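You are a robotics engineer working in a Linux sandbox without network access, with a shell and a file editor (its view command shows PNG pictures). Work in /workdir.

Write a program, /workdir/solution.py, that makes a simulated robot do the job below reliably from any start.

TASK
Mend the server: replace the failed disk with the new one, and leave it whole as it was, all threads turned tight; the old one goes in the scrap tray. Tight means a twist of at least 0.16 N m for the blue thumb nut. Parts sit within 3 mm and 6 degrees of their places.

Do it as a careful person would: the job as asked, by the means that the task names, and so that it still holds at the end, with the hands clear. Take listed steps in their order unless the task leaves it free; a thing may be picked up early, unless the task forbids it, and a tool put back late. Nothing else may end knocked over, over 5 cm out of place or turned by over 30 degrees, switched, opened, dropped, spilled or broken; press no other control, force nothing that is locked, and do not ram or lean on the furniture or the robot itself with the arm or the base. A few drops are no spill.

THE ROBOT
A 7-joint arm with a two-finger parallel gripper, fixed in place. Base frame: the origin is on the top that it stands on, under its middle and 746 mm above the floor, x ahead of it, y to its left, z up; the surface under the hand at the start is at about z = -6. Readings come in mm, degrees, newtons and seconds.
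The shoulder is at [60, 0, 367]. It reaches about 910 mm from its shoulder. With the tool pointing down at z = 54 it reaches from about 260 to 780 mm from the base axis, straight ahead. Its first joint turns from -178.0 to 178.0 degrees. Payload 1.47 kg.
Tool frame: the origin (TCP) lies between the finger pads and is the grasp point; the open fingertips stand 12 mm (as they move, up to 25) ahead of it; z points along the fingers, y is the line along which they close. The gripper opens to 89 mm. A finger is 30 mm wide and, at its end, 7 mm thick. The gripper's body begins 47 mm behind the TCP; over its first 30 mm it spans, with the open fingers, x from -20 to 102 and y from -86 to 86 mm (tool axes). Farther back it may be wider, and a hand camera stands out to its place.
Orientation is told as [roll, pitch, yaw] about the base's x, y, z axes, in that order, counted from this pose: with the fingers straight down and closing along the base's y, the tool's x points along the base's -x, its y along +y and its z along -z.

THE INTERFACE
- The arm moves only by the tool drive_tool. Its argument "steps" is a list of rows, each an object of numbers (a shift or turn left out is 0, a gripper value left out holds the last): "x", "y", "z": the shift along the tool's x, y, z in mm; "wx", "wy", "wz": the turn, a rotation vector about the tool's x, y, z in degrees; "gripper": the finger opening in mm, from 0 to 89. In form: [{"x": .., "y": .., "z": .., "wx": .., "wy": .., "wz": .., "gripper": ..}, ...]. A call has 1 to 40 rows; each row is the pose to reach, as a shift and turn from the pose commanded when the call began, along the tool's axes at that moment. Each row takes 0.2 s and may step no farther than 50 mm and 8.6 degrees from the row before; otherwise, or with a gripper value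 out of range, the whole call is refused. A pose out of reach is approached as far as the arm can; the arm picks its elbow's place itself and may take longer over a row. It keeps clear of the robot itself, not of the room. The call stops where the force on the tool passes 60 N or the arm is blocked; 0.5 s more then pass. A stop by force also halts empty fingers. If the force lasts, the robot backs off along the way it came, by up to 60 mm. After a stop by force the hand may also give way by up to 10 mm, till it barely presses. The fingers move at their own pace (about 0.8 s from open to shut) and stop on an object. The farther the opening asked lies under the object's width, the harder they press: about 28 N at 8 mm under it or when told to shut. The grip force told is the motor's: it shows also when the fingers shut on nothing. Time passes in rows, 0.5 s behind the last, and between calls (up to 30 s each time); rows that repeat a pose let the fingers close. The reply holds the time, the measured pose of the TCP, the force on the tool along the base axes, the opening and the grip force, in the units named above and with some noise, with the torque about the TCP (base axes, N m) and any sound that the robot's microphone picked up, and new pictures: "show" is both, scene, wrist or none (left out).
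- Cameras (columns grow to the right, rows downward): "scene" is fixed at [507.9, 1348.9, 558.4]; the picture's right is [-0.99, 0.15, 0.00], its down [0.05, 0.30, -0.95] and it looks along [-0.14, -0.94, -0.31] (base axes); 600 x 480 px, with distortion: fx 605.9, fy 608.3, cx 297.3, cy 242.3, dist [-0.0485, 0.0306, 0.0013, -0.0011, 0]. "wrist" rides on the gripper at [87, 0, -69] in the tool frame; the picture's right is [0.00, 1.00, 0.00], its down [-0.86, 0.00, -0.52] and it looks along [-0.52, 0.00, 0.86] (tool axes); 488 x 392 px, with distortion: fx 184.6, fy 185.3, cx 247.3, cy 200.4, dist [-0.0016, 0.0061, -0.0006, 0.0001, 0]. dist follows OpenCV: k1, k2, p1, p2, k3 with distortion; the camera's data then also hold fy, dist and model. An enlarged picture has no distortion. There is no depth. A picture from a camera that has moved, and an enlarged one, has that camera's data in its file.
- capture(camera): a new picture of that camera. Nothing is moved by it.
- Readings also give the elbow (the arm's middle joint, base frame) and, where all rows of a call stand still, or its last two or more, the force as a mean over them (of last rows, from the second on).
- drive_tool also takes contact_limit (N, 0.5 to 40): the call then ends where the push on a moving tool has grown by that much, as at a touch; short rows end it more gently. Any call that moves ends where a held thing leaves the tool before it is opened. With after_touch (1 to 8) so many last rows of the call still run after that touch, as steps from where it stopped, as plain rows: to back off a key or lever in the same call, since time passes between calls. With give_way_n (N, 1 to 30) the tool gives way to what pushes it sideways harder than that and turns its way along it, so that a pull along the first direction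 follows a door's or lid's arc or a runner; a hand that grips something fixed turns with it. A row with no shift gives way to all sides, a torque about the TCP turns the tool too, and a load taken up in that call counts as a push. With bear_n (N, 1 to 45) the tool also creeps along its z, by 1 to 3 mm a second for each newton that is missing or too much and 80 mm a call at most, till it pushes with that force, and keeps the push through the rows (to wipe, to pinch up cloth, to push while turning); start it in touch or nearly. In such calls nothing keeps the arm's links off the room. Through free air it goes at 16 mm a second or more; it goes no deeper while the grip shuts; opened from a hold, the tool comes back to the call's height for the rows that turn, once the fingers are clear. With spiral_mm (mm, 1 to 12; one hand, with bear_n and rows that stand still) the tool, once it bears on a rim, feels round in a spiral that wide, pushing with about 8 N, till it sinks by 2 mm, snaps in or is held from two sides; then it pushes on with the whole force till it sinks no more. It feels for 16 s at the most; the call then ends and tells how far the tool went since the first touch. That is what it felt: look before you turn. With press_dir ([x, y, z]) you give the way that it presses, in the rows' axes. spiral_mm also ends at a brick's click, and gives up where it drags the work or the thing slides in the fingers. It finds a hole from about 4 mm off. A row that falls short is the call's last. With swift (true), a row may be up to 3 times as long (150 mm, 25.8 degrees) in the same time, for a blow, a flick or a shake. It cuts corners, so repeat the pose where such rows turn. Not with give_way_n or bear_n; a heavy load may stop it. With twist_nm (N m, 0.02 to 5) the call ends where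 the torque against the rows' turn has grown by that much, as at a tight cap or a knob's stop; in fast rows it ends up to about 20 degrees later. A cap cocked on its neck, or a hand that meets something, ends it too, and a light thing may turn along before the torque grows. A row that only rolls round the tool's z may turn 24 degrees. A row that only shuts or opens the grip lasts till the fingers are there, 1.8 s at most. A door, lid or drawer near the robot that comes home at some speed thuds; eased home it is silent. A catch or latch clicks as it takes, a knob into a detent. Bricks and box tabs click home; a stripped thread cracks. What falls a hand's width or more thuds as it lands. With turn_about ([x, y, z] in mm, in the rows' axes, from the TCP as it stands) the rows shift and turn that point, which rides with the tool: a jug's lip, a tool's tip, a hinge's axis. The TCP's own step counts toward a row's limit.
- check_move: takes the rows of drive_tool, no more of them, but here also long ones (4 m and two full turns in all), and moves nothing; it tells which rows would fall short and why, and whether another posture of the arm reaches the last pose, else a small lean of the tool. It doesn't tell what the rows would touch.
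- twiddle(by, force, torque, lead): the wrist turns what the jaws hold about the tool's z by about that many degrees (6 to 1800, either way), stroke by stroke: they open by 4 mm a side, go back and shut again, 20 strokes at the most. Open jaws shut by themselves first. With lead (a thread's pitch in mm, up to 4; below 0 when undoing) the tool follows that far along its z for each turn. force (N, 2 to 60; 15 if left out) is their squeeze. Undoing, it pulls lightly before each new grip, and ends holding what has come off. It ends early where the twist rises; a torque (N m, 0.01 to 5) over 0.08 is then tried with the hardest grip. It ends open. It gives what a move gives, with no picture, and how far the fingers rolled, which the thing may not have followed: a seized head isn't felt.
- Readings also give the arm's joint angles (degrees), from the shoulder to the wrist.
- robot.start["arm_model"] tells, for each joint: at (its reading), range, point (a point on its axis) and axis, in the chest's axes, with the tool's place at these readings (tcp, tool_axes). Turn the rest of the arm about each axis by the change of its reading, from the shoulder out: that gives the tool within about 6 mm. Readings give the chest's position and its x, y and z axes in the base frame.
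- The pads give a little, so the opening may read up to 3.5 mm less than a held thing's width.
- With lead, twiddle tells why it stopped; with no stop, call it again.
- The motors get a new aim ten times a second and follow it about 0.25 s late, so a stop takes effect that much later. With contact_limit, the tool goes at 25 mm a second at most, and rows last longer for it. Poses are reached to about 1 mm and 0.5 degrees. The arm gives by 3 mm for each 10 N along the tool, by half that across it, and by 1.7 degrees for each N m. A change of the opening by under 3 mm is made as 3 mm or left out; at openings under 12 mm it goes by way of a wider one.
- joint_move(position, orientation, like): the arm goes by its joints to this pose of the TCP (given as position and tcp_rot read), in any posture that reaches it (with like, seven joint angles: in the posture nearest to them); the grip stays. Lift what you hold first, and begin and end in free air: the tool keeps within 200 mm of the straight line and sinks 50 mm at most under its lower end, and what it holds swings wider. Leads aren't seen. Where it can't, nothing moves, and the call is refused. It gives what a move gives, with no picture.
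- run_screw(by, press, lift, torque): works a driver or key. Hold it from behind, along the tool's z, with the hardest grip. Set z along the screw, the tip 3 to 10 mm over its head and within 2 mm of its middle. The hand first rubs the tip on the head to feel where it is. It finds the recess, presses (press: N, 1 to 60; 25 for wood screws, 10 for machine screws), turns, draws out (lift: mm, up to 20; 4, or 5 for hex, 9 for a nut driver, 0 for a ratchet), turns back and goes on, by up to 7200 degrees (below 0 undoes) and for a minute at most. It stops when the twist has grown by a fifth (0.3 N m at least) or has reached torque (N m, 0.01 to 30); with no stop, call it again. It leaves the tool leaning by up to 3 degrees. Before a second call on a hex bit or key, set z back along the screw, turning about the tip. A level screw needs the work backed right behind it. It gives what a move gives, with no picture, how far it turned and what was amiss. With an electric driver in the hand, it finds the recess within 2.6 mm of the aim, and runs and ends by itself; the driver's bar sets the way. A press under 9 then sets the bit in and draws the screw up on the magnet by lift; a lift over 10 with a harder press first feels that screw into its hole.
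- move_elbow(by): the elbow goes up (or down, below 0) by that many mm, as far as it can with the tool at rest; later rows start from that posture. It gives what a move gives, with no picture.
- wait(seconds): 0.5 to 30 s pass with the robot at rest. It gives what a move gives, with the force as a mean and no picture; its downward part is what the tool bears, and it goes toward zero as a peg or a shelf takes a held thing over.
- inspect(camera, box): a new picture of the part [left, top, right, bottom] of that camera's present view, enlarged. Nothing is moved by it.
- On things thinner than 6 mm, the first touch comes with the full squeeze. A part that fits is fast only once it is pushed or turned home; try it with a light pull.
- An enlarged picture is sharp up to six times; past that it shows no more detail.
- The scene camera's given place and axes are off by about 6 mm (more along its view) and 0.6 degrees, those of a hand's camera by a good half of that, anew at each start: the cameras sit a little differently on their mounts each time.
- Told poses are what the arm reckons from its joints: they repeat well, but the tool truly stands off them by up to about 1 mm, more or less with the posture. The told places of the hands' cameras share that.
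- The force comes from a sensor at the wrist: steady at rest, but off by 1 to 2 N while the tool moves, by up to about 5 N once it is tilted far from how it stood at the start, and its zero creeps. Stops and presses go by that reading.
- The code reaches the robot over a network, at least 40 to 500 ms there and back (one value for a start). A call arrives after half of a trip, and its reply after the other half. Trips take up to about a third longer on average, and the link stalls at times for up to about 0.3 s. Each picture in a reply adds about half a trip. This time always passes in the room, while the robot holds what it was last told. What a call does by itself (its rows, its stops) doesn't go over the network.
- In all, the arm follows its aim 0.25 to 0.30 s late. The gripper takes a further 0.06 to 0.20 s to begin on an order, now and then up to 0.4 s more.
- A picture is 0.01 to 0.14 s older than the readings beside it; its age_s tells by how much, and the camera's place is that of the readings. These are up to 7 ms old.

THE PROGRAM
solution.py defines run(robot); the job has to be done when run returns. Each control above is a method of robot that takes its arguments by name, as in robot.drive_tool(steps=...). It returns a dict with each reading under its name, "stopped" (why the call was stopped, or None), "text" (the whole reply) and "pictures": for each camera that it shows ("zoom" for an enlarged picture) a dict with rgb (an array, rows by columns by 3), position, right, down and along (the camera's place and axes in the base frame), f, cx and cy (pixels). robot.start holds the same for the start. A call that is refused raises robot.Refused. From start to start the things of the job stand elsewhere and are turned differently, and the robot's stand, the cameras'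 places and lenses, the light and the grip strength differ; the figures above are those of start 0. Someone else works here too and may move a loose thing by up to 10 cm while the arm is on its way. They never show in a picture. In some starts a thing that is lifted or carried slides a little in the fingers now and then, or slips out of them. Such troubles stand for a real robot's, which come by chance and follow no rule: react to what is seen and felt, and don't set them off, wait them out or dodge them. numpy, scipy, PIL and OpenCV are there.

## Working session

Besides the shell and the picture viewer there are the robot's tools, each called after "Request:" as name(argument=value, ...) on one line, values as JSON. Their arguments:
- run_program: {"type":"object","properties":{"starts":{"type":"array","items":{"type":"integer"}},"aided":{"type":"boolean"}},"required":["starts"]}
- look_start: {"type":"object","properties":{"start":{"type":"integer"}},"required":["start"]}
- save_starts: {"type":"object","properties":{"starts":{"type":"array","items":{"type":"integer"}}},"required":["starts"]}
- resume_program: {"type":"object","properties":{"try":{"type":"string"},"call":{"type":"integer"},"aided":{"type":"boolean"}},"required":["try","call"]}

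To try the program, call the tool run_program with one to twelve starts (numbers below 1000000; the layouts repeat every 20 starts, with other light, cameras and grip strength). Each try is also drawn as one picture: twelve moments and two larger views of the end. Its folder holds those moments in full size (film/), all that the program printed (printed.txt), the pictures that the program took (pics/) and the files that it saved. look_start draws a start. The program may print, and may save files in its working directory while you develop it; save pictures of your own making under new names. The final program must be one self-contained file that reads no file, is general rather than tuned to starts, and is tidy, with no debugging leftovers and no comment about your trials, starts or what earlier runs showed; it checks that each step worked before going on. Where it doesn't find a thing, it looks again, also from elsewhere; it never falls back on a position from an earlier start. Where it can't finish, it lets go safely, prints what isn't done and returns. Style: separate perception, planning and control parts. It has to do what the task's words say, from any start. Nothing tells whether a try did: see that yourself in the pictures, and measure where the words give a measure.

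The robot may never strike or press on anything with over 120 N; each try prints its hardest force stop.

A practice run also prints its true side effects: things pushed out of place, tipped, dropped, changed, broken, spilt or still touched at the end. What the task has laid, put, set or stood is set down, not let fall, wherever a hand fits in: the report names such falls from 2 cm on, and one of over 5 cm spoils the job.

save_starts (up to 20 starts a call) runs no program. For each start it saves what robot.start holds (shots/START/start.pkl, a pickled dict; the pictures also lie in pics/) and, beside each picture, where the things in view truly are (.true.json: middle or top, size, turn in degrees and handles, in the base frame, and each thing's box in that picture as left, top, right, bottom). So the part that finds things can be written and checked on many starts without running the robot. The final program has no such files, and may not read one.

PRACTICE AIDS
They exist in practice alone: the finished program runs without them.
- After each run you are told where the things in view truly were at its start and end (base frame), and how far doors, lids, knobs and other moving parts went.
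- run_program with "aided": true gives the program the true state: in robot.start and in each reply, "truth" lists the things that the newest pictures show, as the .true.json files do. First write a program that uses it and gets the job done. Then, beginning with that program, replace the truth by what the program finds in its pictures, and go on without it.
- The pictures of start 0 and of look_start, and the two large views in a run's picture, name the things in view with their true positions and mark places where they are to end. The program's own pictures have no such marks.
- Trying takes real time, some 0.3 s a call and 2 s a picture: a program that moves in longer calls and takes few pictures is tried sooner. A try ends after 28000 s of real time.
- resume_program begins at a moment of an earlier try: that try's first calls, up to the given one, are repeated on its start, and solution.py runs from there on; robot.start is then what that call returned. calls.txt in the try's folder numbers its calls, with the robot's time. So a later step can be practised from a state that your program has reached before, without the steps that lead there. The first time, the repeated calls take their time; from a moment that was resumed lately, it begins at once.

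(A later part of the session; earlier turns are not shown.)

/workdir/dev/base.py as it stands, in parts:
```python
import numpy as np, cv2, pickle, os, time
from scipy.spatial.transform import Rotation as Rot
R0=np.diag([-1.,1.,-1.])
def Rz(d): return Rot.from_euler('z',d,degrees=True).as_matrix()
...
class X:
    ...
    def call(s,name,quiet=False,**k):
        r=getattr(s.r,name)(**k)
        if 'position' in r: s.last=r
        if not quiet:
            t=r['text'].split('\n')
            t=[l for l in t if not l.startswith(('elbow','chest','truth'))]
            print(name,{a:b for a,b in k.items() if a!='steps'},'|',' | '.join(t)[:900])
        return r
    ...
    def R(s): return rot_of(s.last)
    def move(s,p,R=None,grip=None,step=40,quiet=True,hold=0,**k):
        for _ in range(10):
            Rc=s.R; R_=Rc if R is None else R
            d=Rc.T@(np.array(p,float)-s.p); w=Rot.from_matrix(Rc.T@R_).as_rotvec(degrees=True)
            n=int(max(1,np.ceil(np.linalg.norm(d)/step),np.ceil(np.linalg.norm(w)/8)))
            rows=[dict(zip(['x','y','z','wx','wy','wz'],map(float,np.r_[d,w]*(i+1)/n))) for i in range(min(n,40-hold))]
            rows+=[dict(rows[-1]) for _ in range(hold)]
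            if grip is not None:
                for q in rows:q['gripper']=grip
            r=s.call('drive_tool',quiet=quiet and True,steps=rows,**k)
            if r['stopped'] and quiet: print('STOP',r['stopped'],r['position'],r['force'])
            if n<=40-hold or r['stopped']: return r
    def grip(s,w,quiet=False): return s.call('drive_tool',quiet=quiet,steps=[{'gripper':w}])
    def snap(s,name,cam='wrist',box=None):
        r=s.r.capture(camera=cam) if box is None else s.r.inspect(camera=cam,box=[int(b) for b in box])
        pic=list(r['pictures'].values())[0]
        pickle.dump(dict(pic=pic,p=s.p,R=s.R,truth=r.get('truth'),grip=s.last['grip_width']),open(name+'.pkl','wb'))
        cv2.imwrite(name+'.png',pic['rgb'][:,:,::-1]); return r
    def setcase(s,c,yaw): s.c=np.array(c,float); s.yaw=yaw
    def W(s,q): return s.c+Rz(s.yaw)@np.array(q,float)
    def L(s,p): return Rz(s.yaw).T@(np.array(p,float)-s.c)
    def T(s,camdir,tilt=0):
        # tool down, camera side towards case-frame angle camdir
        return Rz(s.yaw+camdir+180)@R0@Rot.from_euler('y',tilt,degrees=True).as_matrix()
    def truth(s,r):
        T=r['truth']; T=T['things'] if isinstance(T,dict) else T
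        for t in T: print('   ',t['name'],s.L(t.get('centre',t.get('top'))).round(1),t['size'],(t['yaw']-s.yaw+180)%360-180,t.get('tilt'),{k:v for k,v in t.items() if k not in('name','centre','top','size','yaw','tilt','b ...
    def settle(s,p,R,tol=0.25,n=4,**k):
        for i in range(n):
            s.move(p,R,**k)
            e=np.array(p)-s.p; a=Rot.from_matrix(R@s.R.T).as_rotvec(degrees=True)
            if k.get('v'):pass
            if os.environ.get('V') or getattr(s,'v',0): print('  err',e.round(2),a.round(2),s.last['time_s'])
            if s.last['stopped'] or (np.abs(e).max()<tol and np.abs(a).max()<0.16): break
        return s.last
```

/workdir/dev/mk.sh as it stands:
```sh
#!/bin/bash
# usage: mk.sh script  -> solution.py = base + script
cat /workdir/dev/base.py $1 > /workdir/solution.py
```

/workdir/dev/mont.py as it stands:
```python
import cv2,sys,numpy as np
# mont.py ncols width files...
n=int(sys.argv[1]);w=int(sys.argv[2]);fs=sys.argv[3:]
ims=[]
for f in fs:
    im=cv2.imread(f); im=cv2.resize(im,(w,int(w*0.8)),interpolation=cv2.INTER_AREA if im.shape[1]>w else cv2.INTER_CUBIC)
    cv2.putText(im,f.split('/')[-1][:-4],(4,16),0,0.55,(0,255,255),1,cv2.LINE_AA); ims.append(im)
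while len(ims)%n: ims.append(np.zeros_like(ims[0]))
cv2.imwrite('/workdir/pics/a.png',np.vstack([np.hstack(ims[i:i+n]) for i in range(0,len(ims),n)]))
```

View /workdir/pics/a.png

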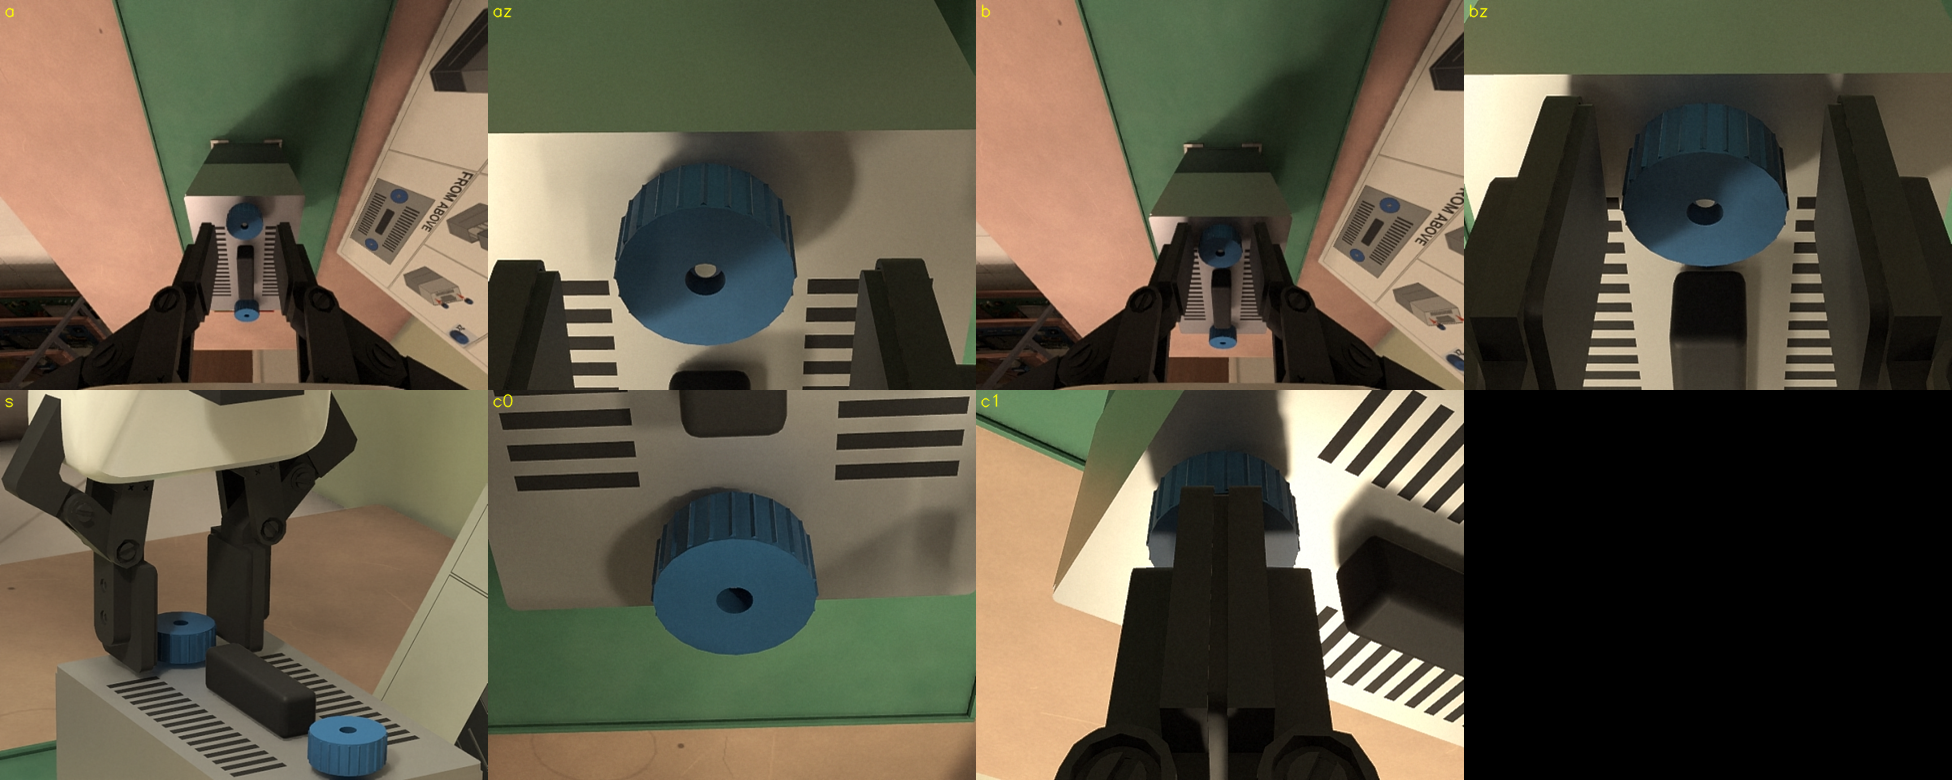

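```bash
cd /workdir; python3 - <<'E'
s=open('dev/base.py').read()
s=s[:s.index('    def settle')]+'''    def settle(s,p,R,tol=0.4,n=5,**k):
        s.move(p,R,**k)
        for i in range(n):
            e=np.array(p)-s.p; a=Rot.from_matrix(R@s.R.T).as_rotvec(degrees=True)
            if getattr(s,'v',0): print('  err',e.round(2),a.round(2),s.last['time_s'])
            if s.last['stopped'] or (np.abs(e).max()<tol and np.abs(a).max()<0.3): break
            s.move(s.p+0.6*e,Rot.from_rotvec(0.5*a,degrees=True).as_matrix()@s.R)
        return s.last
    def brief(s,tag=''):
        r=s.last; print(tag,'t',r['time_s'],'L',s.L(s.p).round(1),'rot',r['tcp_rot'],'F',(Rz(s.yaw).T@np.array(r.get('mean force',r['force']))).round(1),'T',(Rz(s.yaw).T@np.array(r['torque'])).round(2),'g',r['grip_width'],r['finger_force'],'j7',r['joint angles'][6],r['stopped'] or '',[ (k,v) for k,v in r.items() if 'sound' in k or 'heard' in k])
    def spin(s,deg,dz=0,step=20,**k):
        n=int(np.ceil(abs(deg)/step))
        return s.call('drive_tool',quiet=True,steps=[{'wz':deg*(i+1)/n,'z':dz*(i+1)/n} for i in range(n)],**k)
    def dz(s,d,step=10,**k):
        n=int(np.ceil(abs(d)/step))
        return s.call('drive_tool',quiet=True,steps=[{'z':-d*(i+1)/n} for i in range(n)],**k)
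'''
s=s.replace("for t in T: print(","for t in T:\n          if t['name'] not in ('scrap tray','small green work tray','server leaflet'): print(")
open('dev/base.py','w').write(s)
E
cat > dev/e3.py <<'E'
def unscrew(x,sx):
    x.settle(x.W([sx,0,200]),x.T(-90),grip=33)
    for i in range(12):
        x.dz(-25,contact_limit=8); x.brief('down')
        x.grip(15,True); x.brief('grip')
        x.spin(-180,-0.5); x.brief('spin')
        p=x.p
        x.dz(3,step=1,contact_limit=5); x.brief('pull')
        if not x.last['stopped']:
            x.dz(5,step=1,contact_limit=5); x.brief('pull2')
            if not x.last['stopped']: break
        x.grip(33,True)
        x.dz(25-(x.p-p)[2]+0.5); x.spin(180); x.settle(x.W([sx,0,200+0.5*i]),x.T(-90))
    x.dz(25); x.brief('up')
    x.truth(x.snap(f'n{sx}'));x.snap(f'nz{sx}',box=[180,180,310,280])
def run(robot):
    t0=time.time()
    x=X(robot); x.setcase([399.8,-338.8,-2],-77)
    x.move(x.W([-58,0,250]),x.T(-90),grip=33)
    unscrew(x,-58)
    print(x.last.keys(),time.time()-t0)
E
dev/mk.sh dev/e3.py
```

```text
(no output)
```

Request:
run_program(starts=[1], aided=true)

```text
start 1: the program ran to its end; ended at 185 s after 141 calls; force stops 0; side effects: nas nut is still touched; picture: runs/006_start1/film.png
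truly, at the start (base frame, mm): silver hood middle [400.0, -339.0, 122.0], turned -77.0 degrees; new disk middle [415.0, -489.0, 52.0], turned -77.0 degrees; blue thumb nut middle [386.0, -282.0, 153.0], turned -77.0 degrees; blue thumb nut middle [413.0, -395.0, 153.0], turned -77.0 degrees; scrap tray top [449.0, -589.0, 2.0], turned -77.0 degrees; server leaflet middle [668.0, -217.0, 124.0], turned -81.0 degrees; server case middle [400.0, -339.0, 78.0], turned -77.0 degrees; small green work tray middle [409.0, -337.0, 9.0], turned -77.0 degrees
truly, at the end (base frame, mm): twin fan deck middle [400.0, -339.0, 137.0], turned -77.0 degrees; silver hood middle [400.0, -339.0, 122.0], turned -77.0 degrees; new disk middle [415.0, -489.0, 52.0], turned -77.0 degrees; blue thumb nut middle [388.0, -282.0, 191.0], turned -75.0 degrees; blue thumb nut middle [413.0, -395.0, 153.0], turned -77.0 degrees; scrap tray top [449.0, -589.0, 2.0], turned -77.0 degrees; server case middle [400.0, -339.0, 78.0], turned -77.0 degrees; small green work tray middle [410.0, -337.0, 9.0], turned -77.0 degrees; server leaflet middle [668.0, -217.0, 124.0], turned -81.0 degrees; scrap tray middle [449.0, -589.0, 13.0], turned -77.0 degrees
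1, -0.2, -166.7] F [-0.1 -0.5  0.1] T [-0.05 -0.12  0.02] g 24.8 25.4 j7 -51.7 stopped in row 3: the force on the tool changed by as much as was asked; the commanded pose now lies on the row's line, as far along as the tool got []
down t 160.7 L [-57.4   0.2 181.6] rot [0.0, 0.1, 13.2] F [-0.6 -0.2  1.3] T [-0.01 -0.05  0.  ] g 32.8 0.0 j7 126.5 stopped in row 3: the force on the tool changed by as much as was asked; the commanded pose now lies on the row's line, as far along as the tool got []
grip t 161.9 L [-5.790e+01  1.000e-01  1.816e+02] rot [0.1, 0.1, 13.2] F [-0.6  0.   0.7] T [-0.01  0.02  0.02] g 24.8 25.0 j7 126.5  []
spin t 164.4 L [-58.   -0.9 182.1] rot [0.0, -0.1, -166.8] F [-1.5 -2.2  1.3] T [-0.05 -0.04 -0.02] g 24.8 25.0 j7 -52.5  []
pull t 165.8 L [-58.1  -0.9 182.1] rot [0.1, -0.1, -167.0] F [-1.2 -1.1  0.3] T [-0.11 -0.1   0.01] g 24.8 25.1 j7 -52.0 stopped in row 3: the force on the tool changed by as much as was asked; the commanded pose now lies on the row's line, as far along as the tool got []
down t 177.1 L [-58.9   0.4 179.2] rot [-0.2, -0.1, 12.9] F [-0.2 -0.1  0.4] T [ 0.   -0.03  0.  ] g 32.8 0.1 j7 126.6  []
grip t 178.3 L [-58.1  -0.  180.4] rot [-0.4, -0.2, 12.9] F [ 1.3 -0.1  0.2] T [ 0.   -0.07  0.  ] g 24.8 25.2 j7 126.6  []
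spin t 180.8 L [-58.1  -0.4 180.9] rot [0.0, 0.1, -166.8] F [ 0.5 -3.6  2.1] T [-0.07 -0.02  0.01] g 24.8 25.4 j7 -51.7  []
pull t 182.0 L [-58.2  -0.5 182.1] rot [0.1, 0.1, -166.8] F [ 1.5 -2.7 -0.4] T [-0.07 -0.03  0.  ] g 24.8 25.6 j7 -51.7  []
pull2 t 183.6 L [-59.1   0.4 188.4] rot [0.1, 0.2, -167.0] F [-0.2 -0.1 -0.1] T [ 0.02 -0.    0.  ] g 24.8 25.0 j7 -51.9  []
up t 184.8 L [-58.3   0.3 213.5] rot [0.1, 0.3, -167.1] F [-0.2 -0.1  0.1] T [ 0.01 -0.02 -0.01] g 24.8 25.5 j7 -53.1  []
    silver hood [2.00e-01 1.00e-01 1.24e+02] [148.0, 86.0, 81.0] 0.0 0 {'foot_top_z': [82.0, 163.0]}
    new disk [149.8 -19.   54. ] [7.0, 70.0, 108.0] 0.0 0 {'foot_top_z': [-2.0, 106.0]}
    blue thumb nut [-58.    1.3 193. ] [25.0, 25.0, 14.0] 2.0 0 {'foot_top_z': [184.0, 198.0]}
    blue thumb nut [ 57.7   0.2 155. ] [25.0, 25.0, 14.0] 0.0 0 {'foot_top_z': [146.0, 160.0]}
    server case [ 0.2  0.1 80. ] [148.0, 86.0, 160.0] 0.0 0 {'foot_top_z': [-2.0, 158.0]}
dict_keys(['stopped', 'text', 'time_s', 'position', 'tcp_rot', 'force', 'torque', 'grip_width', 'finger_force', 'joint angles', 'elbow', "joints allow a turn about the tool's z of", 'chest position', 'chest axes', 'truth', 'pictures']) 209.4776771068573
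```

```bash
cd /workdir; cut -c1-170 runs/006_start1/printed.txt
```

```text
down t 10.3 L [-5.800e+01 -1.000e-01  1.813e+02] rot [0.0, 0.0, 13.0] F [-0.5 -0.1  0.8] T [ 0.01 -0.02 -0.01] g 32.5 0.0 j7 126.0 stopped in row 3: the force on the tool
grip t 11.5 L [-5.800e+01 -1.000e-01  1.814e+02] rot [0.0, 0.0, 13.0] F [-0.4 -0.1  0.6] T [ 0.04 -0.02 -0.01] g 24.8 25.7 j7 126.0  []
spin t 13.9 L [-57.8  -1.7 181.7] rot [-0.1, -0.1, -166.8] F [-1.7 -2.9  1.2] T [-0.01 -0.03  0.  ] g 24.8 26.6 j7 -53.0  []
pull t 15.2 L [-57.8  -1.5 181.7] rot [0.1, -0.2, -166.8] F [-1.9 -2.8  0.9] T [-0.06 -0.12 -0.02] g 24.8 26.4 j7 -52.8 stopped in row 3: the force on the tool changed by
down t 25.4 L [-58.1   0.2 181.3] rot [-0.1, 0.0, 13.1] F [-0.5  0.1  0.5] T [-0.02 -0.03 -0.01] g 32.8 0.1 j7 125.8 stopped in row 3: the force on the tool changed by as
grip t 26.6 L [-5.800e+01  1.000e-01  1.814e+02] rot [-0.1, 0.0, 13.1] F [-0.1 -0.   0.4] T [ 0.01 -0.    0.  ] g 24.8 25.6 j7 125.7  []
spin t 29.0 L [-57.7  -1.6 182. ] rot [-0.2, -0.1, -166.9] F [ 0.4 -3.1  0.4] T [ 0.    0.   -0.02] g 24.8 25.6 j7 -53.2  []
pull t 30.3 L [-57.7  -1.6 182. ] rot [-0.2, -0.2, -166.9] F [-1.5 -2.6  0.8] T [-0.04  0.01 -0.01] g 24.8 25.6 j7 -53.2 stopped in row 3: the force on the tool changed b
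down t 41.6 L [-58.1   0.2 181.7] rot [0.2, -0.3, 12.7] F [-0.3  0.1  0.6] T [ 0.   -0.03  0.01] g 32.8 0.1 j7 125.5 stopped in row 3: the force on the tool changed by as
grip t 42.8 L [-58.    0.  181.7] rot [0.2, -0.3, 12.7] F [0.3 0.1 0.2] T [-0.01 -0.01  0.  ] g 24.8 25.2 j7 125.5  []
spin t 45.2 L [-57.8  -1.7 182.1] rot [-0.1, -0.2, -166.8] F [-0.9 -4.2  1.2] T [-0.06 -0.05 -0.01] g 24.8 25.3 j7 -53.2  []
pull t 46.5 L [-57.8  -1.8 182.1] rot [-0.1, -0.2, -166.8] F [ 0.3 -3.1  0.1] T [-0.06 -0.05  0.02] g 24.8 25.2 j7 -53.2 stopped in row 3: the force on the tool changed b
down t 57.9 L [-5.830e+01  1.000e-01  1.752e+02] rot [0.2, 0.2, 13.1] F [-0.1  0.   0. ] T [-0.   -0.01  0.01] g 32.8 0.0 j7 125.7  []
grip t 59.1 L [-57.9   0.  176.4] rot [0.0, 0.0, 12.8] F [ 0.7 -0.3  0.7] T [ 0.03 -0.08 -0.01] g 24.8 25.0 j7 125.8  []
spin t 61.5 L [-57.7  -1.4 176.6] rot [-0.2, 0.0, -167.1] F [ 1.  -2.7  0.5] T [-0.13  0.09 -0.02] g 24.8 24.8 j7 -52.0  []
pull t 62.9 L [-57.6  -1.4 176.6] rot [-0.5, 0.1, -166.8] F [-0.7 -2.5  0.7] T [0.   0.13 0.01] g 24.8 24.8 j7 -52.6 stopped in row 3: the force on the tool changed by as
down t 72.0 L [-57.8  -0.  181.6] rot [-0.2, -0.2, 13.3] F [-0.6  0.   1. ] T [-0.   -0.01  0.  ] g 32.8 0.0 j7 126.0 stopped in row 3: the force on the tool changed by a
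grip t 73.3 L [-5.800e+01 -1.000e-01  1.816e+02] rot [-0.1, -0.1, 13.3] F [-0.7 -0.   0.8] T [-0.01  0.02  0.  ] g 24.8 25.2 j7 126.0  []
spin t 75.7 L [-57.7  -1.1 181.9] rot [-0.3, 0.0, -166.5] F [-0.7 -2.8  0.8] T [-0.02 -0.05 -0.02] g 24.8 25.1 j7 -53.2  []
pull t 77.0 L [-57.7  -1.1 181.9] rot [-0.3, 0.0, -166.5] F [-2.  -2.7  0.8] T [-0.04 -0.05  0.01] g 24.8 25.1 j7 -53.2 stopped in row 3: the force on the tool changed by
down t 88.3 L [-58.7  -0.2 176.5] rot [0.3, -0.2, 13.1] F [-0.1 -0.1  0.2] T [ 0.01 -0.01  0.  ] g 32.8 0.1 j7 125.4  []
grip t 89.5 L [-57.5  -0.3 176.9] rot [0.2, -0.3, 13.1] F [1.1 0.1 0.1] T [ 0.01 -0.05 -0.01] g 24.8 25.1 j7 125.5  []
spin t 92.0 L [-57.9  -1.  177.2] rot [0.0, -0.3, -166.7] F [ 0.1 -2.7  0.7] T [-0.16 -0.23 -0.01] g 24.8 24.5 j7 -51.0  []
pull t 93.2 L [-57.8  -1.  177.2] rot [-0.1, -0.2, -166.8] F [-0.4 -0.5  0.1] T [-0.09 -0.15  0.02] g 24.8 24.5 j7 -51.2 stopped in row 3: the force on the tool changed b
down t 100.3 L [-5.820e+01 -1.000e-01  1.773e+02] rot [0.3, 0.0, 13.1] F [-0.3 -0.   0. ] T [ 0.01 -0.02  0.  ] g 32.8 0.1 j7 126.5  []
grip t 101.5 L [-5.800e+01 -1.000e-01  1.774e+02] rot [-0.2, 0.2, 13.1] F [0.4 0.2 0. ] T [-0.02 -0.04  0.01] g 24.8 24.6 j7 127.2  []
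spin t 103.9 L [-57.7  -1.  177.8] rot [-0.3, -0.1, -166.9] F [ 1.3 -3.   0.2] T [-0.04  0.03 -0.01] g 24.8 25.3 j7 -51.1  []
pull t 105.3 L [-57.8  -0.9 177.8] rot [-0.2, -0.4, -166.7] F [ 0.1 -0.8  0.1] T [-0.06  0.15  0.02] g 24.8 26.0 j7 -50.9 stopped in row 3: the force on the tool changed 
down t 115.7 L [-5.740e+01  1.000e-01  1.814e+02] rot [0.0, 0.1, 12.8] F [-0.7 -0.2  1.4] T [ 0.01 -0.02  0.  ] g 32.8 0.0 j7 127.4 stopped in row 3: the force on the too
grip t 116.9 L [-5.750e+01  1.000e-01  1.815e+02] rot [0.0, 0.1, 12.8] F [-0.7 -0.1  0.8] T [-0.01  0.    0.  ] g 24.8 25.8 j7 127.3  []
spin t 119.3 L [-57.8  -0.9 182.1] rot [-0.2, -0.2, -166.9] F [-1.6 -2.3  1. ] T [-0.03 -0.07 -0.02] g 24.8 25.5 j7 -51.9  []
pull t 120.6 L [-57.9  -0.9 182.1] rot [0.0, -0.2, -166.7] F [-0.4 -0.8  0.2] T [-0.03 -0.1   0.02] g 24.8 25.4 j7 -51.8 stopped in row 3: the force on the tool changed b
down t 131.9 L [-58.7  -0.5 178.3] rot [0.1, 0.1, 13.2] F [-0.2  0.   0.3] T [ 0.01 -0.02  0.  ] g 32.8 0.0 j7 126.6  []
grip t 133.1 L [-57.7  -0.2 178.4] rot [0.0, 0.0, 13.2] F [0.3 0.1 0.4] T [ 0.01 -0.03  0.  ] g 24.8 25.1 j7 126.6  []
spin t 135.5 L [-57.7  -0.6 178.8] rot [0.0, 0.0, -167.0] F [ 0.1 -0.2  0.5] T [-0.02 -0.01  0.01] g 24.8 25.0 j7 -51.0  []
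pull t 136.7 L [-57.7  -0.6 178.8] rot [0.0, 0.0, -167.2] F [-0.  -0.1  0.2] T [-0.01 -0.01  0.03] g 24.8 25.4 j7 -50.9 stopped in row 3: the force on the tool changed by
down t 144.2 L [-57.9   0.2 181.6] rot [-0.1, 0.0, 13.1] F [-0.4 -0.1  1.4] T [ 0.   -0.04  0.  ] g 32.8 0.1 j7 127.0 stopped in row 3: the force on the tool changed by a
grip t 145.4 L [-57.7   0.2 181.5] rot [0.1, 0.4, 13.1] F [ 0.  -0.   0.7] T [-0.03  0.01  0.01] g 24.8 25.4 j7 127.4  []
spin t 147.8 L [-57.7  -0.7 182.1] rot [0.0, -0.2, -166.7] F [ 0.4 -3.2  0.8] T [-0.03 -0.03 -0.02] g 24.8 25.0 j7 -51.9  []
pull t 149.1 L [-57.8  -0.7 182.1] rot [0.1, -0.2, -166.7] F [-0.1 -0.5  0.1] T [-0.05 -0.12  0.02] g 24.8 25.4 j7 -51.7 stopped in row 3: the force on the tool changed b
down t 160.7 L [-57.4   0.2 181.6] rot [0.0, 0.1, 13.2] F [-0.6 -0.2  1.3] T [-0.01 -0.05  0.  ] g 32.8 0.0 j7 126.5 stopped in row 3: the force on the tool changed by as
grip t 161.9 L [-5.790e+01  1.000e-01  1.816e+02] rot [0.1, 0.1, 13.2] F [-0.6  0.   0.7] T [-0.01  0.02  0.02] g 24.8 25.0 j7 126.5  []
spin t 164.4 L [-58.   -0.9 182.1] rot [0.0, -0.1, -166.8] F [-1.5 -2.2  1.3] T [-0.05 -0.04 -0.02] g 24.8 25.0 j7 -52.5  []
pull t 165.8 L [-58.1  -0.9 182.1] rot [0.1, -0.1, -167.0] F [-1.2 -1.1  0.3] T [-0.11 -0.1   0.01] g 24.8 25.1 j7 -52.0 stopped in row 3: the force on the tool changed b
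down t 177.1 L [-58.9   0.4 179.2] rot [-0.2, -0.1, 12.9] F [-0.2 -0.1  0.4] T [ 0.   -0.03  0.  ] g 32.8 0.1 j7 126.6  []
grip t 178.3 L [-58.1  -0.  180.4] rot [-0.4, -0.2, 12.9] F [ 1.3 -0.1  0.2] T [ 0.   -0.07  0.  ] g 24.8 25.2 j7 126.6  []
spin t 180.8 L [-58.1  -0.4 180.9] rot [0.0, 0.1, -166.8] F [ 0.5 -3.6  2.1] T [-0.07 -0.02  0.01] g 24.8 25.4 j7 -51.7  []
pull t 182.0 L [-58.2  -0.5 182.1] rot [0.1, 0.1, -166.8] F [ 1.5 -2.7 -0.4] T [-0.07 -0.03  0.  ] g 24.8 25.6 j7 -51.7  []
pull2 t 183.6 L [-59.1   0.4 188.4] rot [0.1, 0.2, -167.0] F [-0.2 -0.1 -0.1] T [ 0.02 -0.    0.  ] g 24.8 25.0 j7 -51.9  []
up t 184.8 L [-58.3   0.3 213.5] rot [0.1, 0.3, -167.1] F [-0.2 -0.1  0.1] T [ 0.01 -0.02 -0.01] g 24.8 25.5 j7 -53.1  []
    silver hood [2.00e-01 1.00e-01 1.24e+02] [148.0, 86.0, 81.0] 0.0 0 {'foot_top_z': [82.0, 163.0]}
    new disk [149.8 -19.   54. ] [7.0, 70.0, 108.0] 0.0 0 {'foot_top_z': [-2.0, 106.0]}
    blue thumb nut [-58.    1.3 193. ] [25.0, 25.0, 14.0] 2.0 0 {'foot_top_z': [184.0, 198.0]}
    blue thumb nut [ 57.7   0.2 155. ] [25.0, 25.0, 14.0] 0.0 0 {'foot_top_z': [146.0, 160.0]}
    server case [ 0.2  0.1 80. ] [148.0, 86.0, 160.0] 0.0 0 {'foot_top_z': [-2.0, 158.0]}
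dict_keys(['stopped', 'text', 'time_s', 'position', 'tcp_rot', 'force', 'torque', 'grip_width', 'finger_force', 'joint angles', 'elbow', "joints allow a turn about the to
```

```bash
cd /workdir
sed -i 's/^import numpy as np, cv2, pickle, os, time/import numpy as np, cv2, pickle, os, time\nnp.set_printoptions(suppress=True)/' dev/base.py
python3 - <<'E'
s=open('/workdir/dev/base.py').read()
s=s.replace("r['stopped'] or '',","(r['stopped'] or '')[:40],")
s+='''    def look(s,name,pt,half=40):
        pic=s.r.capture(camera='wrist')['pictures']['wrist'] if not hasattr(s,'K') else None
        if pic is not None:
            Rc=np.array([pic['right'],pic['down'],pic['along']]).T
            s.K=(s.R.T@Rc,s.R.T@(pic['position']-s.p),pic['f'],pic['cx'],pic['cy'])
        Rc,pc,f,cx,cy=s.K
        q=(s.R@Rc).T@(s.W(pt)-s.p-s.R@pc); u=cx+f*q[0]/q[2]; v=cy+f*q[1]/q[2]; h=f*half/q[2]
        return s.snap(name,box=[max(0,u-h),max(0,v-.8*h),min(487,u+h),min(391,v+.8*h)])
    def slook(s,name,pt,half=80):
        import json
        pic=s.r.capture(camera='scene')['pictures']['scene'] if not hasattr(s,'S') else s.S
        s.S=pic; Rc=np.array([pic['right'],pic['down'],pic['along']]).T
        q=Rc.T@(s.W(pt)-pic['position']); f=pic['f'];u=pic['cx']+f*q[0]/q[2]; v=pic['cy']+f*q[1]/q[2]; h=f*half/q[2]
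        return s.snap(name,cam='scene',box=[max(0,u-h),max(0,v-.8*h),min(599,u+h),min(479,v+.8*h)])
    def put(s,xy,z,R,g,hi=260):
        s.move(s.W([*xy,hi]),R); s.settle(s.W([*xy,z+8]),R); s.dz(-16,step=2,contact_limit=4); s.brief('put'); s.grip(g,True)
'''
open('/workdir/dev/base.py','w').write(s)
E
cat > dev/e4.py <<'E'
def unscrew(x,sx):
    x.move(x.W([sx,0,230]),x.T(-130),grip=32)
    x.settle(x.W([sx,0,200]),x.T(-130))
    x.dz(-19,contact_limit=8); x.brief('down')
    for i in range(12):
        x.grip(15,True)
        x.spin(-260,-0.72,step=24); x.brief('spin')
        if i>=6:
            x.dz(3,step=1,contact_limit=5); x.brief('pull')
            if not x.last['stopped']:
                x.dz(5,step=1,contact_limit=5); x.brief('pull2')
                if not x.last['stopped']: break
        x.grip(32,True)
        x.spin(260,0.3,step=24); x.settle(x.W([sx,0,181.5+0.4*i]),x.T(-130),n=1); x.brief('back')
    x.dz(25); x.brief('up')
def run(robot):
    x=X(robot); x.setcase([399.8,-338.8,-2],-77)
    x.dz(20)
    x.look('stud',[-58,0,155],25)
    x.put([-130,-100],21,x.T(-90),40); x.dz(30); x.truth(x.look('nutdown',[-130,-100,7],25))
    x.move(x.W([-130,-100,250]))
    x.move(x.W([0,0,250]),x.T(-90))
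    x.truth(x.snap('h'))
E
python3 - <<'E'
s=open('/workdir/dev/e4.py').read()
# strokes centred on the wrist's neutral (camera outward = case +37 deg for this robot side)
s=s.replace("x.T(-130)","x.T(-100)")
s+='''    unscrew(x,58)
    x.put([-170,-100],17,x.T(-90),40,hi=240); x.dz(30)
    x.move(x.W([-170,-100,250]))
    x.move(x.W([0,0,250]),x.T(0),grip=30); x.look('hood0',[0,0,150],90)
    x.settle(x.W([0,0,200]),x.T(0)); x.look('hood1',[0,0,150],60); x.dz(-24,contact_limit=8); x.grip(0,True); x.brief('hood')
    x.dz(15,step=3,contact_limit=15); x.brief('lift'); x.dz(80,contact_limit=15); x.brief('lift'); x.call('wait',seconds=1)
    x.slook('s1',[0,0,170],130); x.look('hood2',[0,0,240],90)
    x.put([-160,50],92,x.T(90),30,hi=275); x.dz(60)
    x.move(x.W([-160,50,260]));x.move(x.W([0,0,230]),x.T(90),grip=89)
    x.truth(x.look('fan0',[0,0,135],90)); x.slook('s2',[0,0,110],100)
    x.move(x.W([0,-20,230]),x.T(90,30)); x.look('fan1',[0,0,135],90)
    x.move(x.W([0,0,230]),x.T(0)); x.look('fan2',[0,0,135],70)
'''
open('/workdir/dev/e4.py','w').write(s)
E
dev/mk.sh dev/e4.py
```

```text
(no output)
```

Request:
resume_program(try="runs/006_start1", call=141, aided=true)

```text
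start 1: the program ran to its end; ended at 345 s after 121 calls; force stops 0; side effects: none; picture: runs/007_start1/film.png
truly, at the start (base frame, mm): silver hood middle [400.0, -339.0, 122.0], turned -77.0 degrees; new disk middle [415.0, -489.0, 52.0], turned -77.0 degrees; blue thumb nut middle [386.0, -282.0, 153.0], turned -77.0 degrees; blue thumb nut middle [413.0, -395.0, 153.0], turned -77.0 degrees; scrap tray top [449.0, -589.0, 2.0], turned -77.0 degrees; server leaflet middle [668.0, -217.0, 124.0], turned -81.0 degrees; server case middle [400.0, -339.0, 78.0], turned -77.0 degrees; small green work tray middle [409.0, -337.0, 9.0], turned -77.0 degrees
truly, at the end (base frame, mm): twin fan deck middle [400.0, -339.0, 137.0], turned -77.0 degrees; silver hood middle [400.0, -339.0, 122.0], turned -77.0 degrees; new disk middle [415.0, -489.0, 52.0], turned -77.0 degrees; blue thumb nut middle [272.0, -234.0, 5.0], turned 105.0 degrees; blue thumb nut middle [270.0, -187.0, 5.0], turned -140.0 degrees; scrap tray top [449.0, -589.0, 2.0], turned -77.0 degrees; server case middle [400.0, -339.0, 78.0], turned -77.0 degrees; small green work tray middle [410.0, -336.0, 9.0], turned -77.0 degrees; server leaflet middle [668.0, -217.0, 124.0], turned -81.0 degrees
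 280.3 L [ 57.9   0.5 184.5] rot [-0.2, -0.4, 3.2] F [-0.3  0.1  0.3] T [-0.01 -0.05  0.  ] g 32.0 0.0 j7 144.4  []
spin t 284.3 L [ 59.1  -0.7 185.2] rot [0.1, -0.1, -96.7] F [ 2.  -0.8  0.3] T [-0.03 -0.1   0.02] g 24.0 22.5 j7 -93.6  []
pull t 285.9 L [ 59.   -0.7 185.2] rot [0.0, 0.0, -96.8] F [ 2.3 -0.8  0. ] T [-0.02 -0.1   0.02] g 24.0 22.7 j7 -93.6 stopped in row 3: the force on the tool  []
back t 291.4 L [ 57.9   0.2 184.6] rot [-0.3, 0.4, 3.3] F [-0.3  0.1  0.3] T [-0.02 -0.04  0.01] g 32.0 0.1 j7 144.6  []
spin t 296.0 L [ 58.3  -0.  185.4] rot [-0.1, -0.5, -96.9] F [ 0.2 -0.5  0.4] T [-0.03 -0.07  0.  ] g 23.5 27.4 j7 -93.2  []
pull t 297.2 L [ 57.8   0.1 187.6] rot [-0.2, -0.5, -97.0] F [ 0.7 -0.8  0.4] T [-0.03 -0.07  0.01] g 23.5 27.2 j7 -93.1  []
pull2 t 298.8 L [ 57.7   0.  192.6] rot [-0.1, -0.4, -97.1] F [-0.3  0.1  0. ] T [ 0.   -0.03  0.  ] g 23.5 27.7 j7 -93.3  []
up t 300.0 L [ 57.6   0.  217.9] rot [-0.1, -0.5, -97.1] F [-0.4  0.1  0. ] T [-0.   -0.05 -0.01] g 23.5 27.5 j7 -94.4  []
put t 310.5 L [-177.2  -91.4  155.3] rot [0.0, 1.5, 11.1] F [-0.2 -0.1  0.3] T [ 0.01 -0.02  0.  ] g 23.2 26.5 j7 -175.7  []
hood t 322.4 L [-157.8  -82.6  245.6] rot [0.3, 3.1, 19.7] F [-0.3  0.2  0.4] T [-0.02 -0.04  0.01] g 0.0 19.9 j7 -175.4  []
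lift t 324.0 L [-157.1  -82.7  261.4] rot [0.3, 3.1, 19.7] F [-0.2  0.4  0.1] T [-0.05 -0.04  0.  ] g 0.0 20.4 j7 -175.5  []
lift t 327.9 L [-157.7  -78.   340.9] rot [0.3, 3.1, 19.7] F [-0.2  0.6  0.2] T [-0.09 -0.02  0.  ] g 0.0 20.5 j7 -172.6  []
wait {'seconds': 1} | time_s: 329.5 | position: [288.4, -202.7, 338.7] | tcp_rot: [0.3, 3.1, 19.7] | force: [0.2, 0.3, 0.2] | mean force: [0.27, 0.3, 0.18] | torque: [-0.04, 0.04, 0.0] | grip_width: 0.0 | finger_force: 20.6 | joint angles: [-113.5, 99.3, 133.8, 134.6, -61.9, 129.9, -172.6]
put t 337.1 L [-164.2  -61.7  333. ] rot [1.4, 4.0, 39.3] F [-0.1  0.2  0.1] T [-0.04 -0.03  0.  ] g 0.0 20.5 j7 -175.2  []
    twin fan deck [  0.2   0.1 139. ] [134.0, 48.0, 14.0] 0.0 0 {'foot_top_z': [130.0, 144.0]}
    silver hood [  0.2   0.1 124. ] [148.0, 86.0, 81.0] 0.0 0 {'foot_top_z': [82.0, 163.0]}
    new disk [149.8 -19.   54. ] [7.0, 70.0, 108.0] 0.0 0 {'foot_top_z': [-2.0, 106.0]}
    blue thumb nut [-130.9 -100.9    7. ] [25.0, 25.0, 14.0] -178.0 0 {'foot_top_z': [-2.0, 12.0]}
    blue thumb nut [-177.1  -92.3    7. ] [25.0, 25.0, 14.0] -63.0 0 {'foot_top_z': [-2.0, 12.0]}
    server case [ 0.2  0.1 80. ] [148.0, 86.0, 160.0] 0.0 0 {'foot_top_z': [-2.0, 158.0]}
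```

```bash
cd /workdir; grep -n "" runs/007_start1/calls.txt | awk '$2>297 && $2<303' ; python3 - <<'E'
s=open('/workdir/dev/base.py').read()
s=s.replace("    def move(s,p,R=None,grip=None,step=40,quiet=True,hold=0,**k):\n","""    def move(s,p,R=None,grip=None,step=40,quiet=True,hold=0,**k):
        if R is not None:
            ya=lambda R:np.degrees(np.arctan2(R[1,1],R[0,1])); wr=lambda a:(a+180)%360-180
            az=lambda p:np.degrees(np.arctan2(p[1],p[0]))
            j=s.last['joint angles'][6]+wr(az(p)-az(s.p)); d=wr(ya(R)-ya(s.R))
            if abs(j-d)>180:
                d+=360*np.sign(j-d); s.spin(-d+np.sign(d)*10,step=24)
""")
open('/workdir/dev/base.py','w').write(s)
s=open('/workdir/dev/e4.py').read()
a=s.index("    x.dz(20)"); b=s.index("    x.put([-170")
s=s[:a]+"    x.dz(20)\n"+s[b:]
s=s.replace("x.put([-170,-100],17,","x.put([-170,-100],27,")
open('/workdir/dev/e5.py','w').write(s)
E
dev/mk.sh dev/e5.py
```

```text
214:214 297.2 s drive_tool
215:215 298.8 s drive_tool
216:216 300.0 s drive_tool
```

Request:
resume_program(try="runs/007_start1", call=216, aided=true)

```text
start 1: the program ran to its end; ended at 354 s after 44 calls; force stops 0; side effects: none; picture: runs/008_start1/film.png
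truly, at the start (base frame, mm): silver hood middle [400.0, -339.0, 122.0], turned -77.0 degrees; new disk middle [415.0, -489.0, 52.0], turned -77.0 degrees; blue thumb nut middle [386.0, -282.0, 153.0], turned -77.0 degrees; blue thumb nut middle [413.0, -395.0, 153.0], turned -77.0 degrees; scrap tray top [449.0, -589.0, 2.0], turned -77.0 degrees; server leaflet middle [668.0, -217.0, 124.0], turned -81.0 degrees; server case middle [400.0, -339.0, 78.0], turned -77.0 degrees; small green work tray middle [409.0, -337.0, 9.0], turned -77.0 degrees
truly, at the end (base frame, mm): yellow clamp bar middle [400.0, -339.0, 125.0], turned -77.0 degrees; twin fan deck middle [400.0, -339.0, 137.0], turned -77.0 degrees; silver hood middle [414.0, -171.0, 38.0], turned 13.0 degrees; good disk middle [392.0, -304.0, 66.0], turned -77.0 degrees; good disk middle [397.0, -327.0, 66.0], turned -77.0 degrees; new disk middle [415.0, -489.0, 52.0], turned -77.0 degrees; good disk middle [408.0, -374.0, 66.0], turned -77.0 degrees; blue thumb nut middle [272.0, -235.0, 5.0], turned 106.0 degrees; blue thumb nut middle [264.0, -196.0, 5.0], turned -148.0 degrees; failed disk middle [402.0, -351.0, 66.0], turned -77.0 degrees; scrap tray top [449.0, -589.0, 2.0], turned -77.0 degrees; server case middle [400.0, -339.0, 78.0], turned -77.0 degrees; small green work tray middle [410.0, -336.0, 9.0], turned -77.0 degrees; server leaflet middle [668.0, -217.0, 124.0], turned -81.0 degrees; scrap tray middle [449.0, -589.0, 13.0], turned -77.0 degrees
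put t 311.0 L [-169.2 -100.4   31.2] rot [-0.2, 0.0, 13.1] F [-0.2  0.3  0.3] T [-0.02 -0.03  0.  ] g 23.5 26.8 j7 174.5 stopped in row 4: the force on the tool  []
hood t 325.2 L [ -0.1   0.5 176.2] rot [0.0, 0.0, 103.3] F [-0.1  0.1  0.4] T [-0.05 -0.03 -0.01] g 14.0 28.2 j7 43.8  []
lift t 326.8 L [  0.3   0.8 191.8] rot [-0.1, 0.1, 103.3] F [-0.1  0.2 -2.1] T [-0.04 -0.01 -0.01] g 14.0 28.1 j7 42.2  []
lift t 330.6 L [ -0.5   0.7 270.6] rot [0.0, 0.0, 103.3] F [-0.2  0.1 -2.1] T [-0.02 -0.03  0.  ] g 14.0 28.2 j7 35.9  []
wait {'seconds': 1} | time_s: 332.2 | position: [400.3, -338.1, 268.8] | tcp_rot: [0.0, 0.0, 103.3] | force: [0.0, 0.2, -2.1] | mean force: [0.02, 0.26, -2.17] | torque: [-0.03, -0.01, 0.0] | grip_width: 14.0 | finger_force: 27.7 | joint angles: [-82.0, 7.1, 38.3, 120.2, -5.4, 54.3, 35.9]
put t 343.1 L [-160.7   50.8   92. ] rot [-0.1, -0.2, -166.9] F [-0.4  0.1 -2.2] T [-0.01 -0.06  0.01] g 14.0 28.1 j7 -16.9 stopped in row 7: the force on the tool  []
    yellow clamp bar [  0.2   0.1 127. ] [134.0, 24.0, 10.0] 0.0 0 {'foot_top_z': [120.0, 130.0]}
    twin fan deck [  0.2   0.1 139. ] [134.0, 48.0, 14.0] 0.0 0 {'foot_top_z': [130.0, 144.0]}
    silver hood [-160.3   51.6   40. ] [148.0, 86.0, 81.0] 90.0 0 {'foot_top_z': [-2.0, 78.0]}
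    good disk [-35.7   0.2  68. ] [7.0, 70.0, 108.0] 0.0 0 {'foot_top_z': [12.0, 120.0]}
    good disk [-12.1  -0.1  68. ] [7.0, 70.0, 108.0] 0.0 0 {'foot_top_z': [12.0, 120.0]}
    new disk [149.8 -19.   54. ] [7.0, 70.0, 108.0] 0.0 0 {'foot_top_z': [-2.0, 106.0]}
    good disk [36.1  0.1 68. ] [7.0, 70.0, 108.0] 0.0 0 {'foot_top_z': [12.0, 120.0]}
    blue thumb nut [-129.9 -101.2    7. ] [25.0, 25.0, 14.0] -177.0 0 {'foot_top_z': [-2.0, 12.0]}
    blue thumb nut [-169.7 -100.2    7. ] [25.0, 25.0, 14.0] -71.0 0 {'foot_top_z': [-2.0, 12.0]}
    failed disk [12.4 -0.6 68. ] [7.0, 70.0, 108.0] 0.0 0 {'foot_top_z': [12.0, 120.0]}
    server case [ 0.2  0.1 80. ] [148.0, 86.0, 160.0] 0.0 0 {'foot_top_z': [-2.0, 158.0]}
```

```bash
cd /workdir; cd runs/008_start1; head -8 printed.txt | cut -c1-200;  python3 ../../dev/mont.py 3 600 ../007_start1/stud.png hood0.png hood1.png s1.png hood2.png fan0.png s2.png fan1.png fan2.png
```

```text
put t 311.0 L [-169.2 -100.4   31.2] rot [-0.2, 0.0, 13.1] F [-0.2  0.3  0.3] T [-0.02 -0.03  0.  ] g 23.5 26.8 j7 174.5 stopped in row 4: the force on the tool  []
hood t 325.2 L [ -0.1   0.5 176.2] rot [0.0, 0.0, 103.3] F [-0.1  0.1  0.4] T [-0.05 -0.03 -0.01] g 14.0 28.2 j7 43.8  []
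lift t 326.8 L [  0.3   0.8 191.8] rot [-0.1, 0.1, 103.3] F [-0.1  0.2 -2.1] T [-0.04 -0.01 -0.01] g 14.0 28.1 j7 42.2  []
lift t 330.6 L [ -0.5   0.7 270.6] rot [0.0, 0.0, 103.3] F [-0.2  0.1 -2.1] T [-0.02 -0.03  0.  ] g 14.0 28.2 j7 35.9  []
wait {'seconds': 1} | time_s: 332.2 | position: [400.3, -338.1, 268.8] | tcp_rot: [0.0, 0.0, 103.3] | force: [0.0, 0.2, -2.1] | mean force: [0.02, 0.26, -2.17] | torque: [-0.03, -0.01, 0.0] | grip_wid
put t 343.1 L [-160.7   50.8   92. ] rot [-0.1, -0.2, -166.9] F [-0.4  0.1 -2.2] T [-0.01 -0.06  0.01] g 14.0 28.1 j7 -16.9 stopped in row 7: the force on the tool  []
    yellow clamp bar [  0.2   0.1 127. ] [134.0, 24.0, 10.0] 0.0 0 {'foot_top_z': [120.0, 130.0]}
    twin fan deck [  0.2   0.1 139. ] [134.0, 48.0, 14.0] 0.0 0 {'foot_top_z': [130.0, 144.0]}
```

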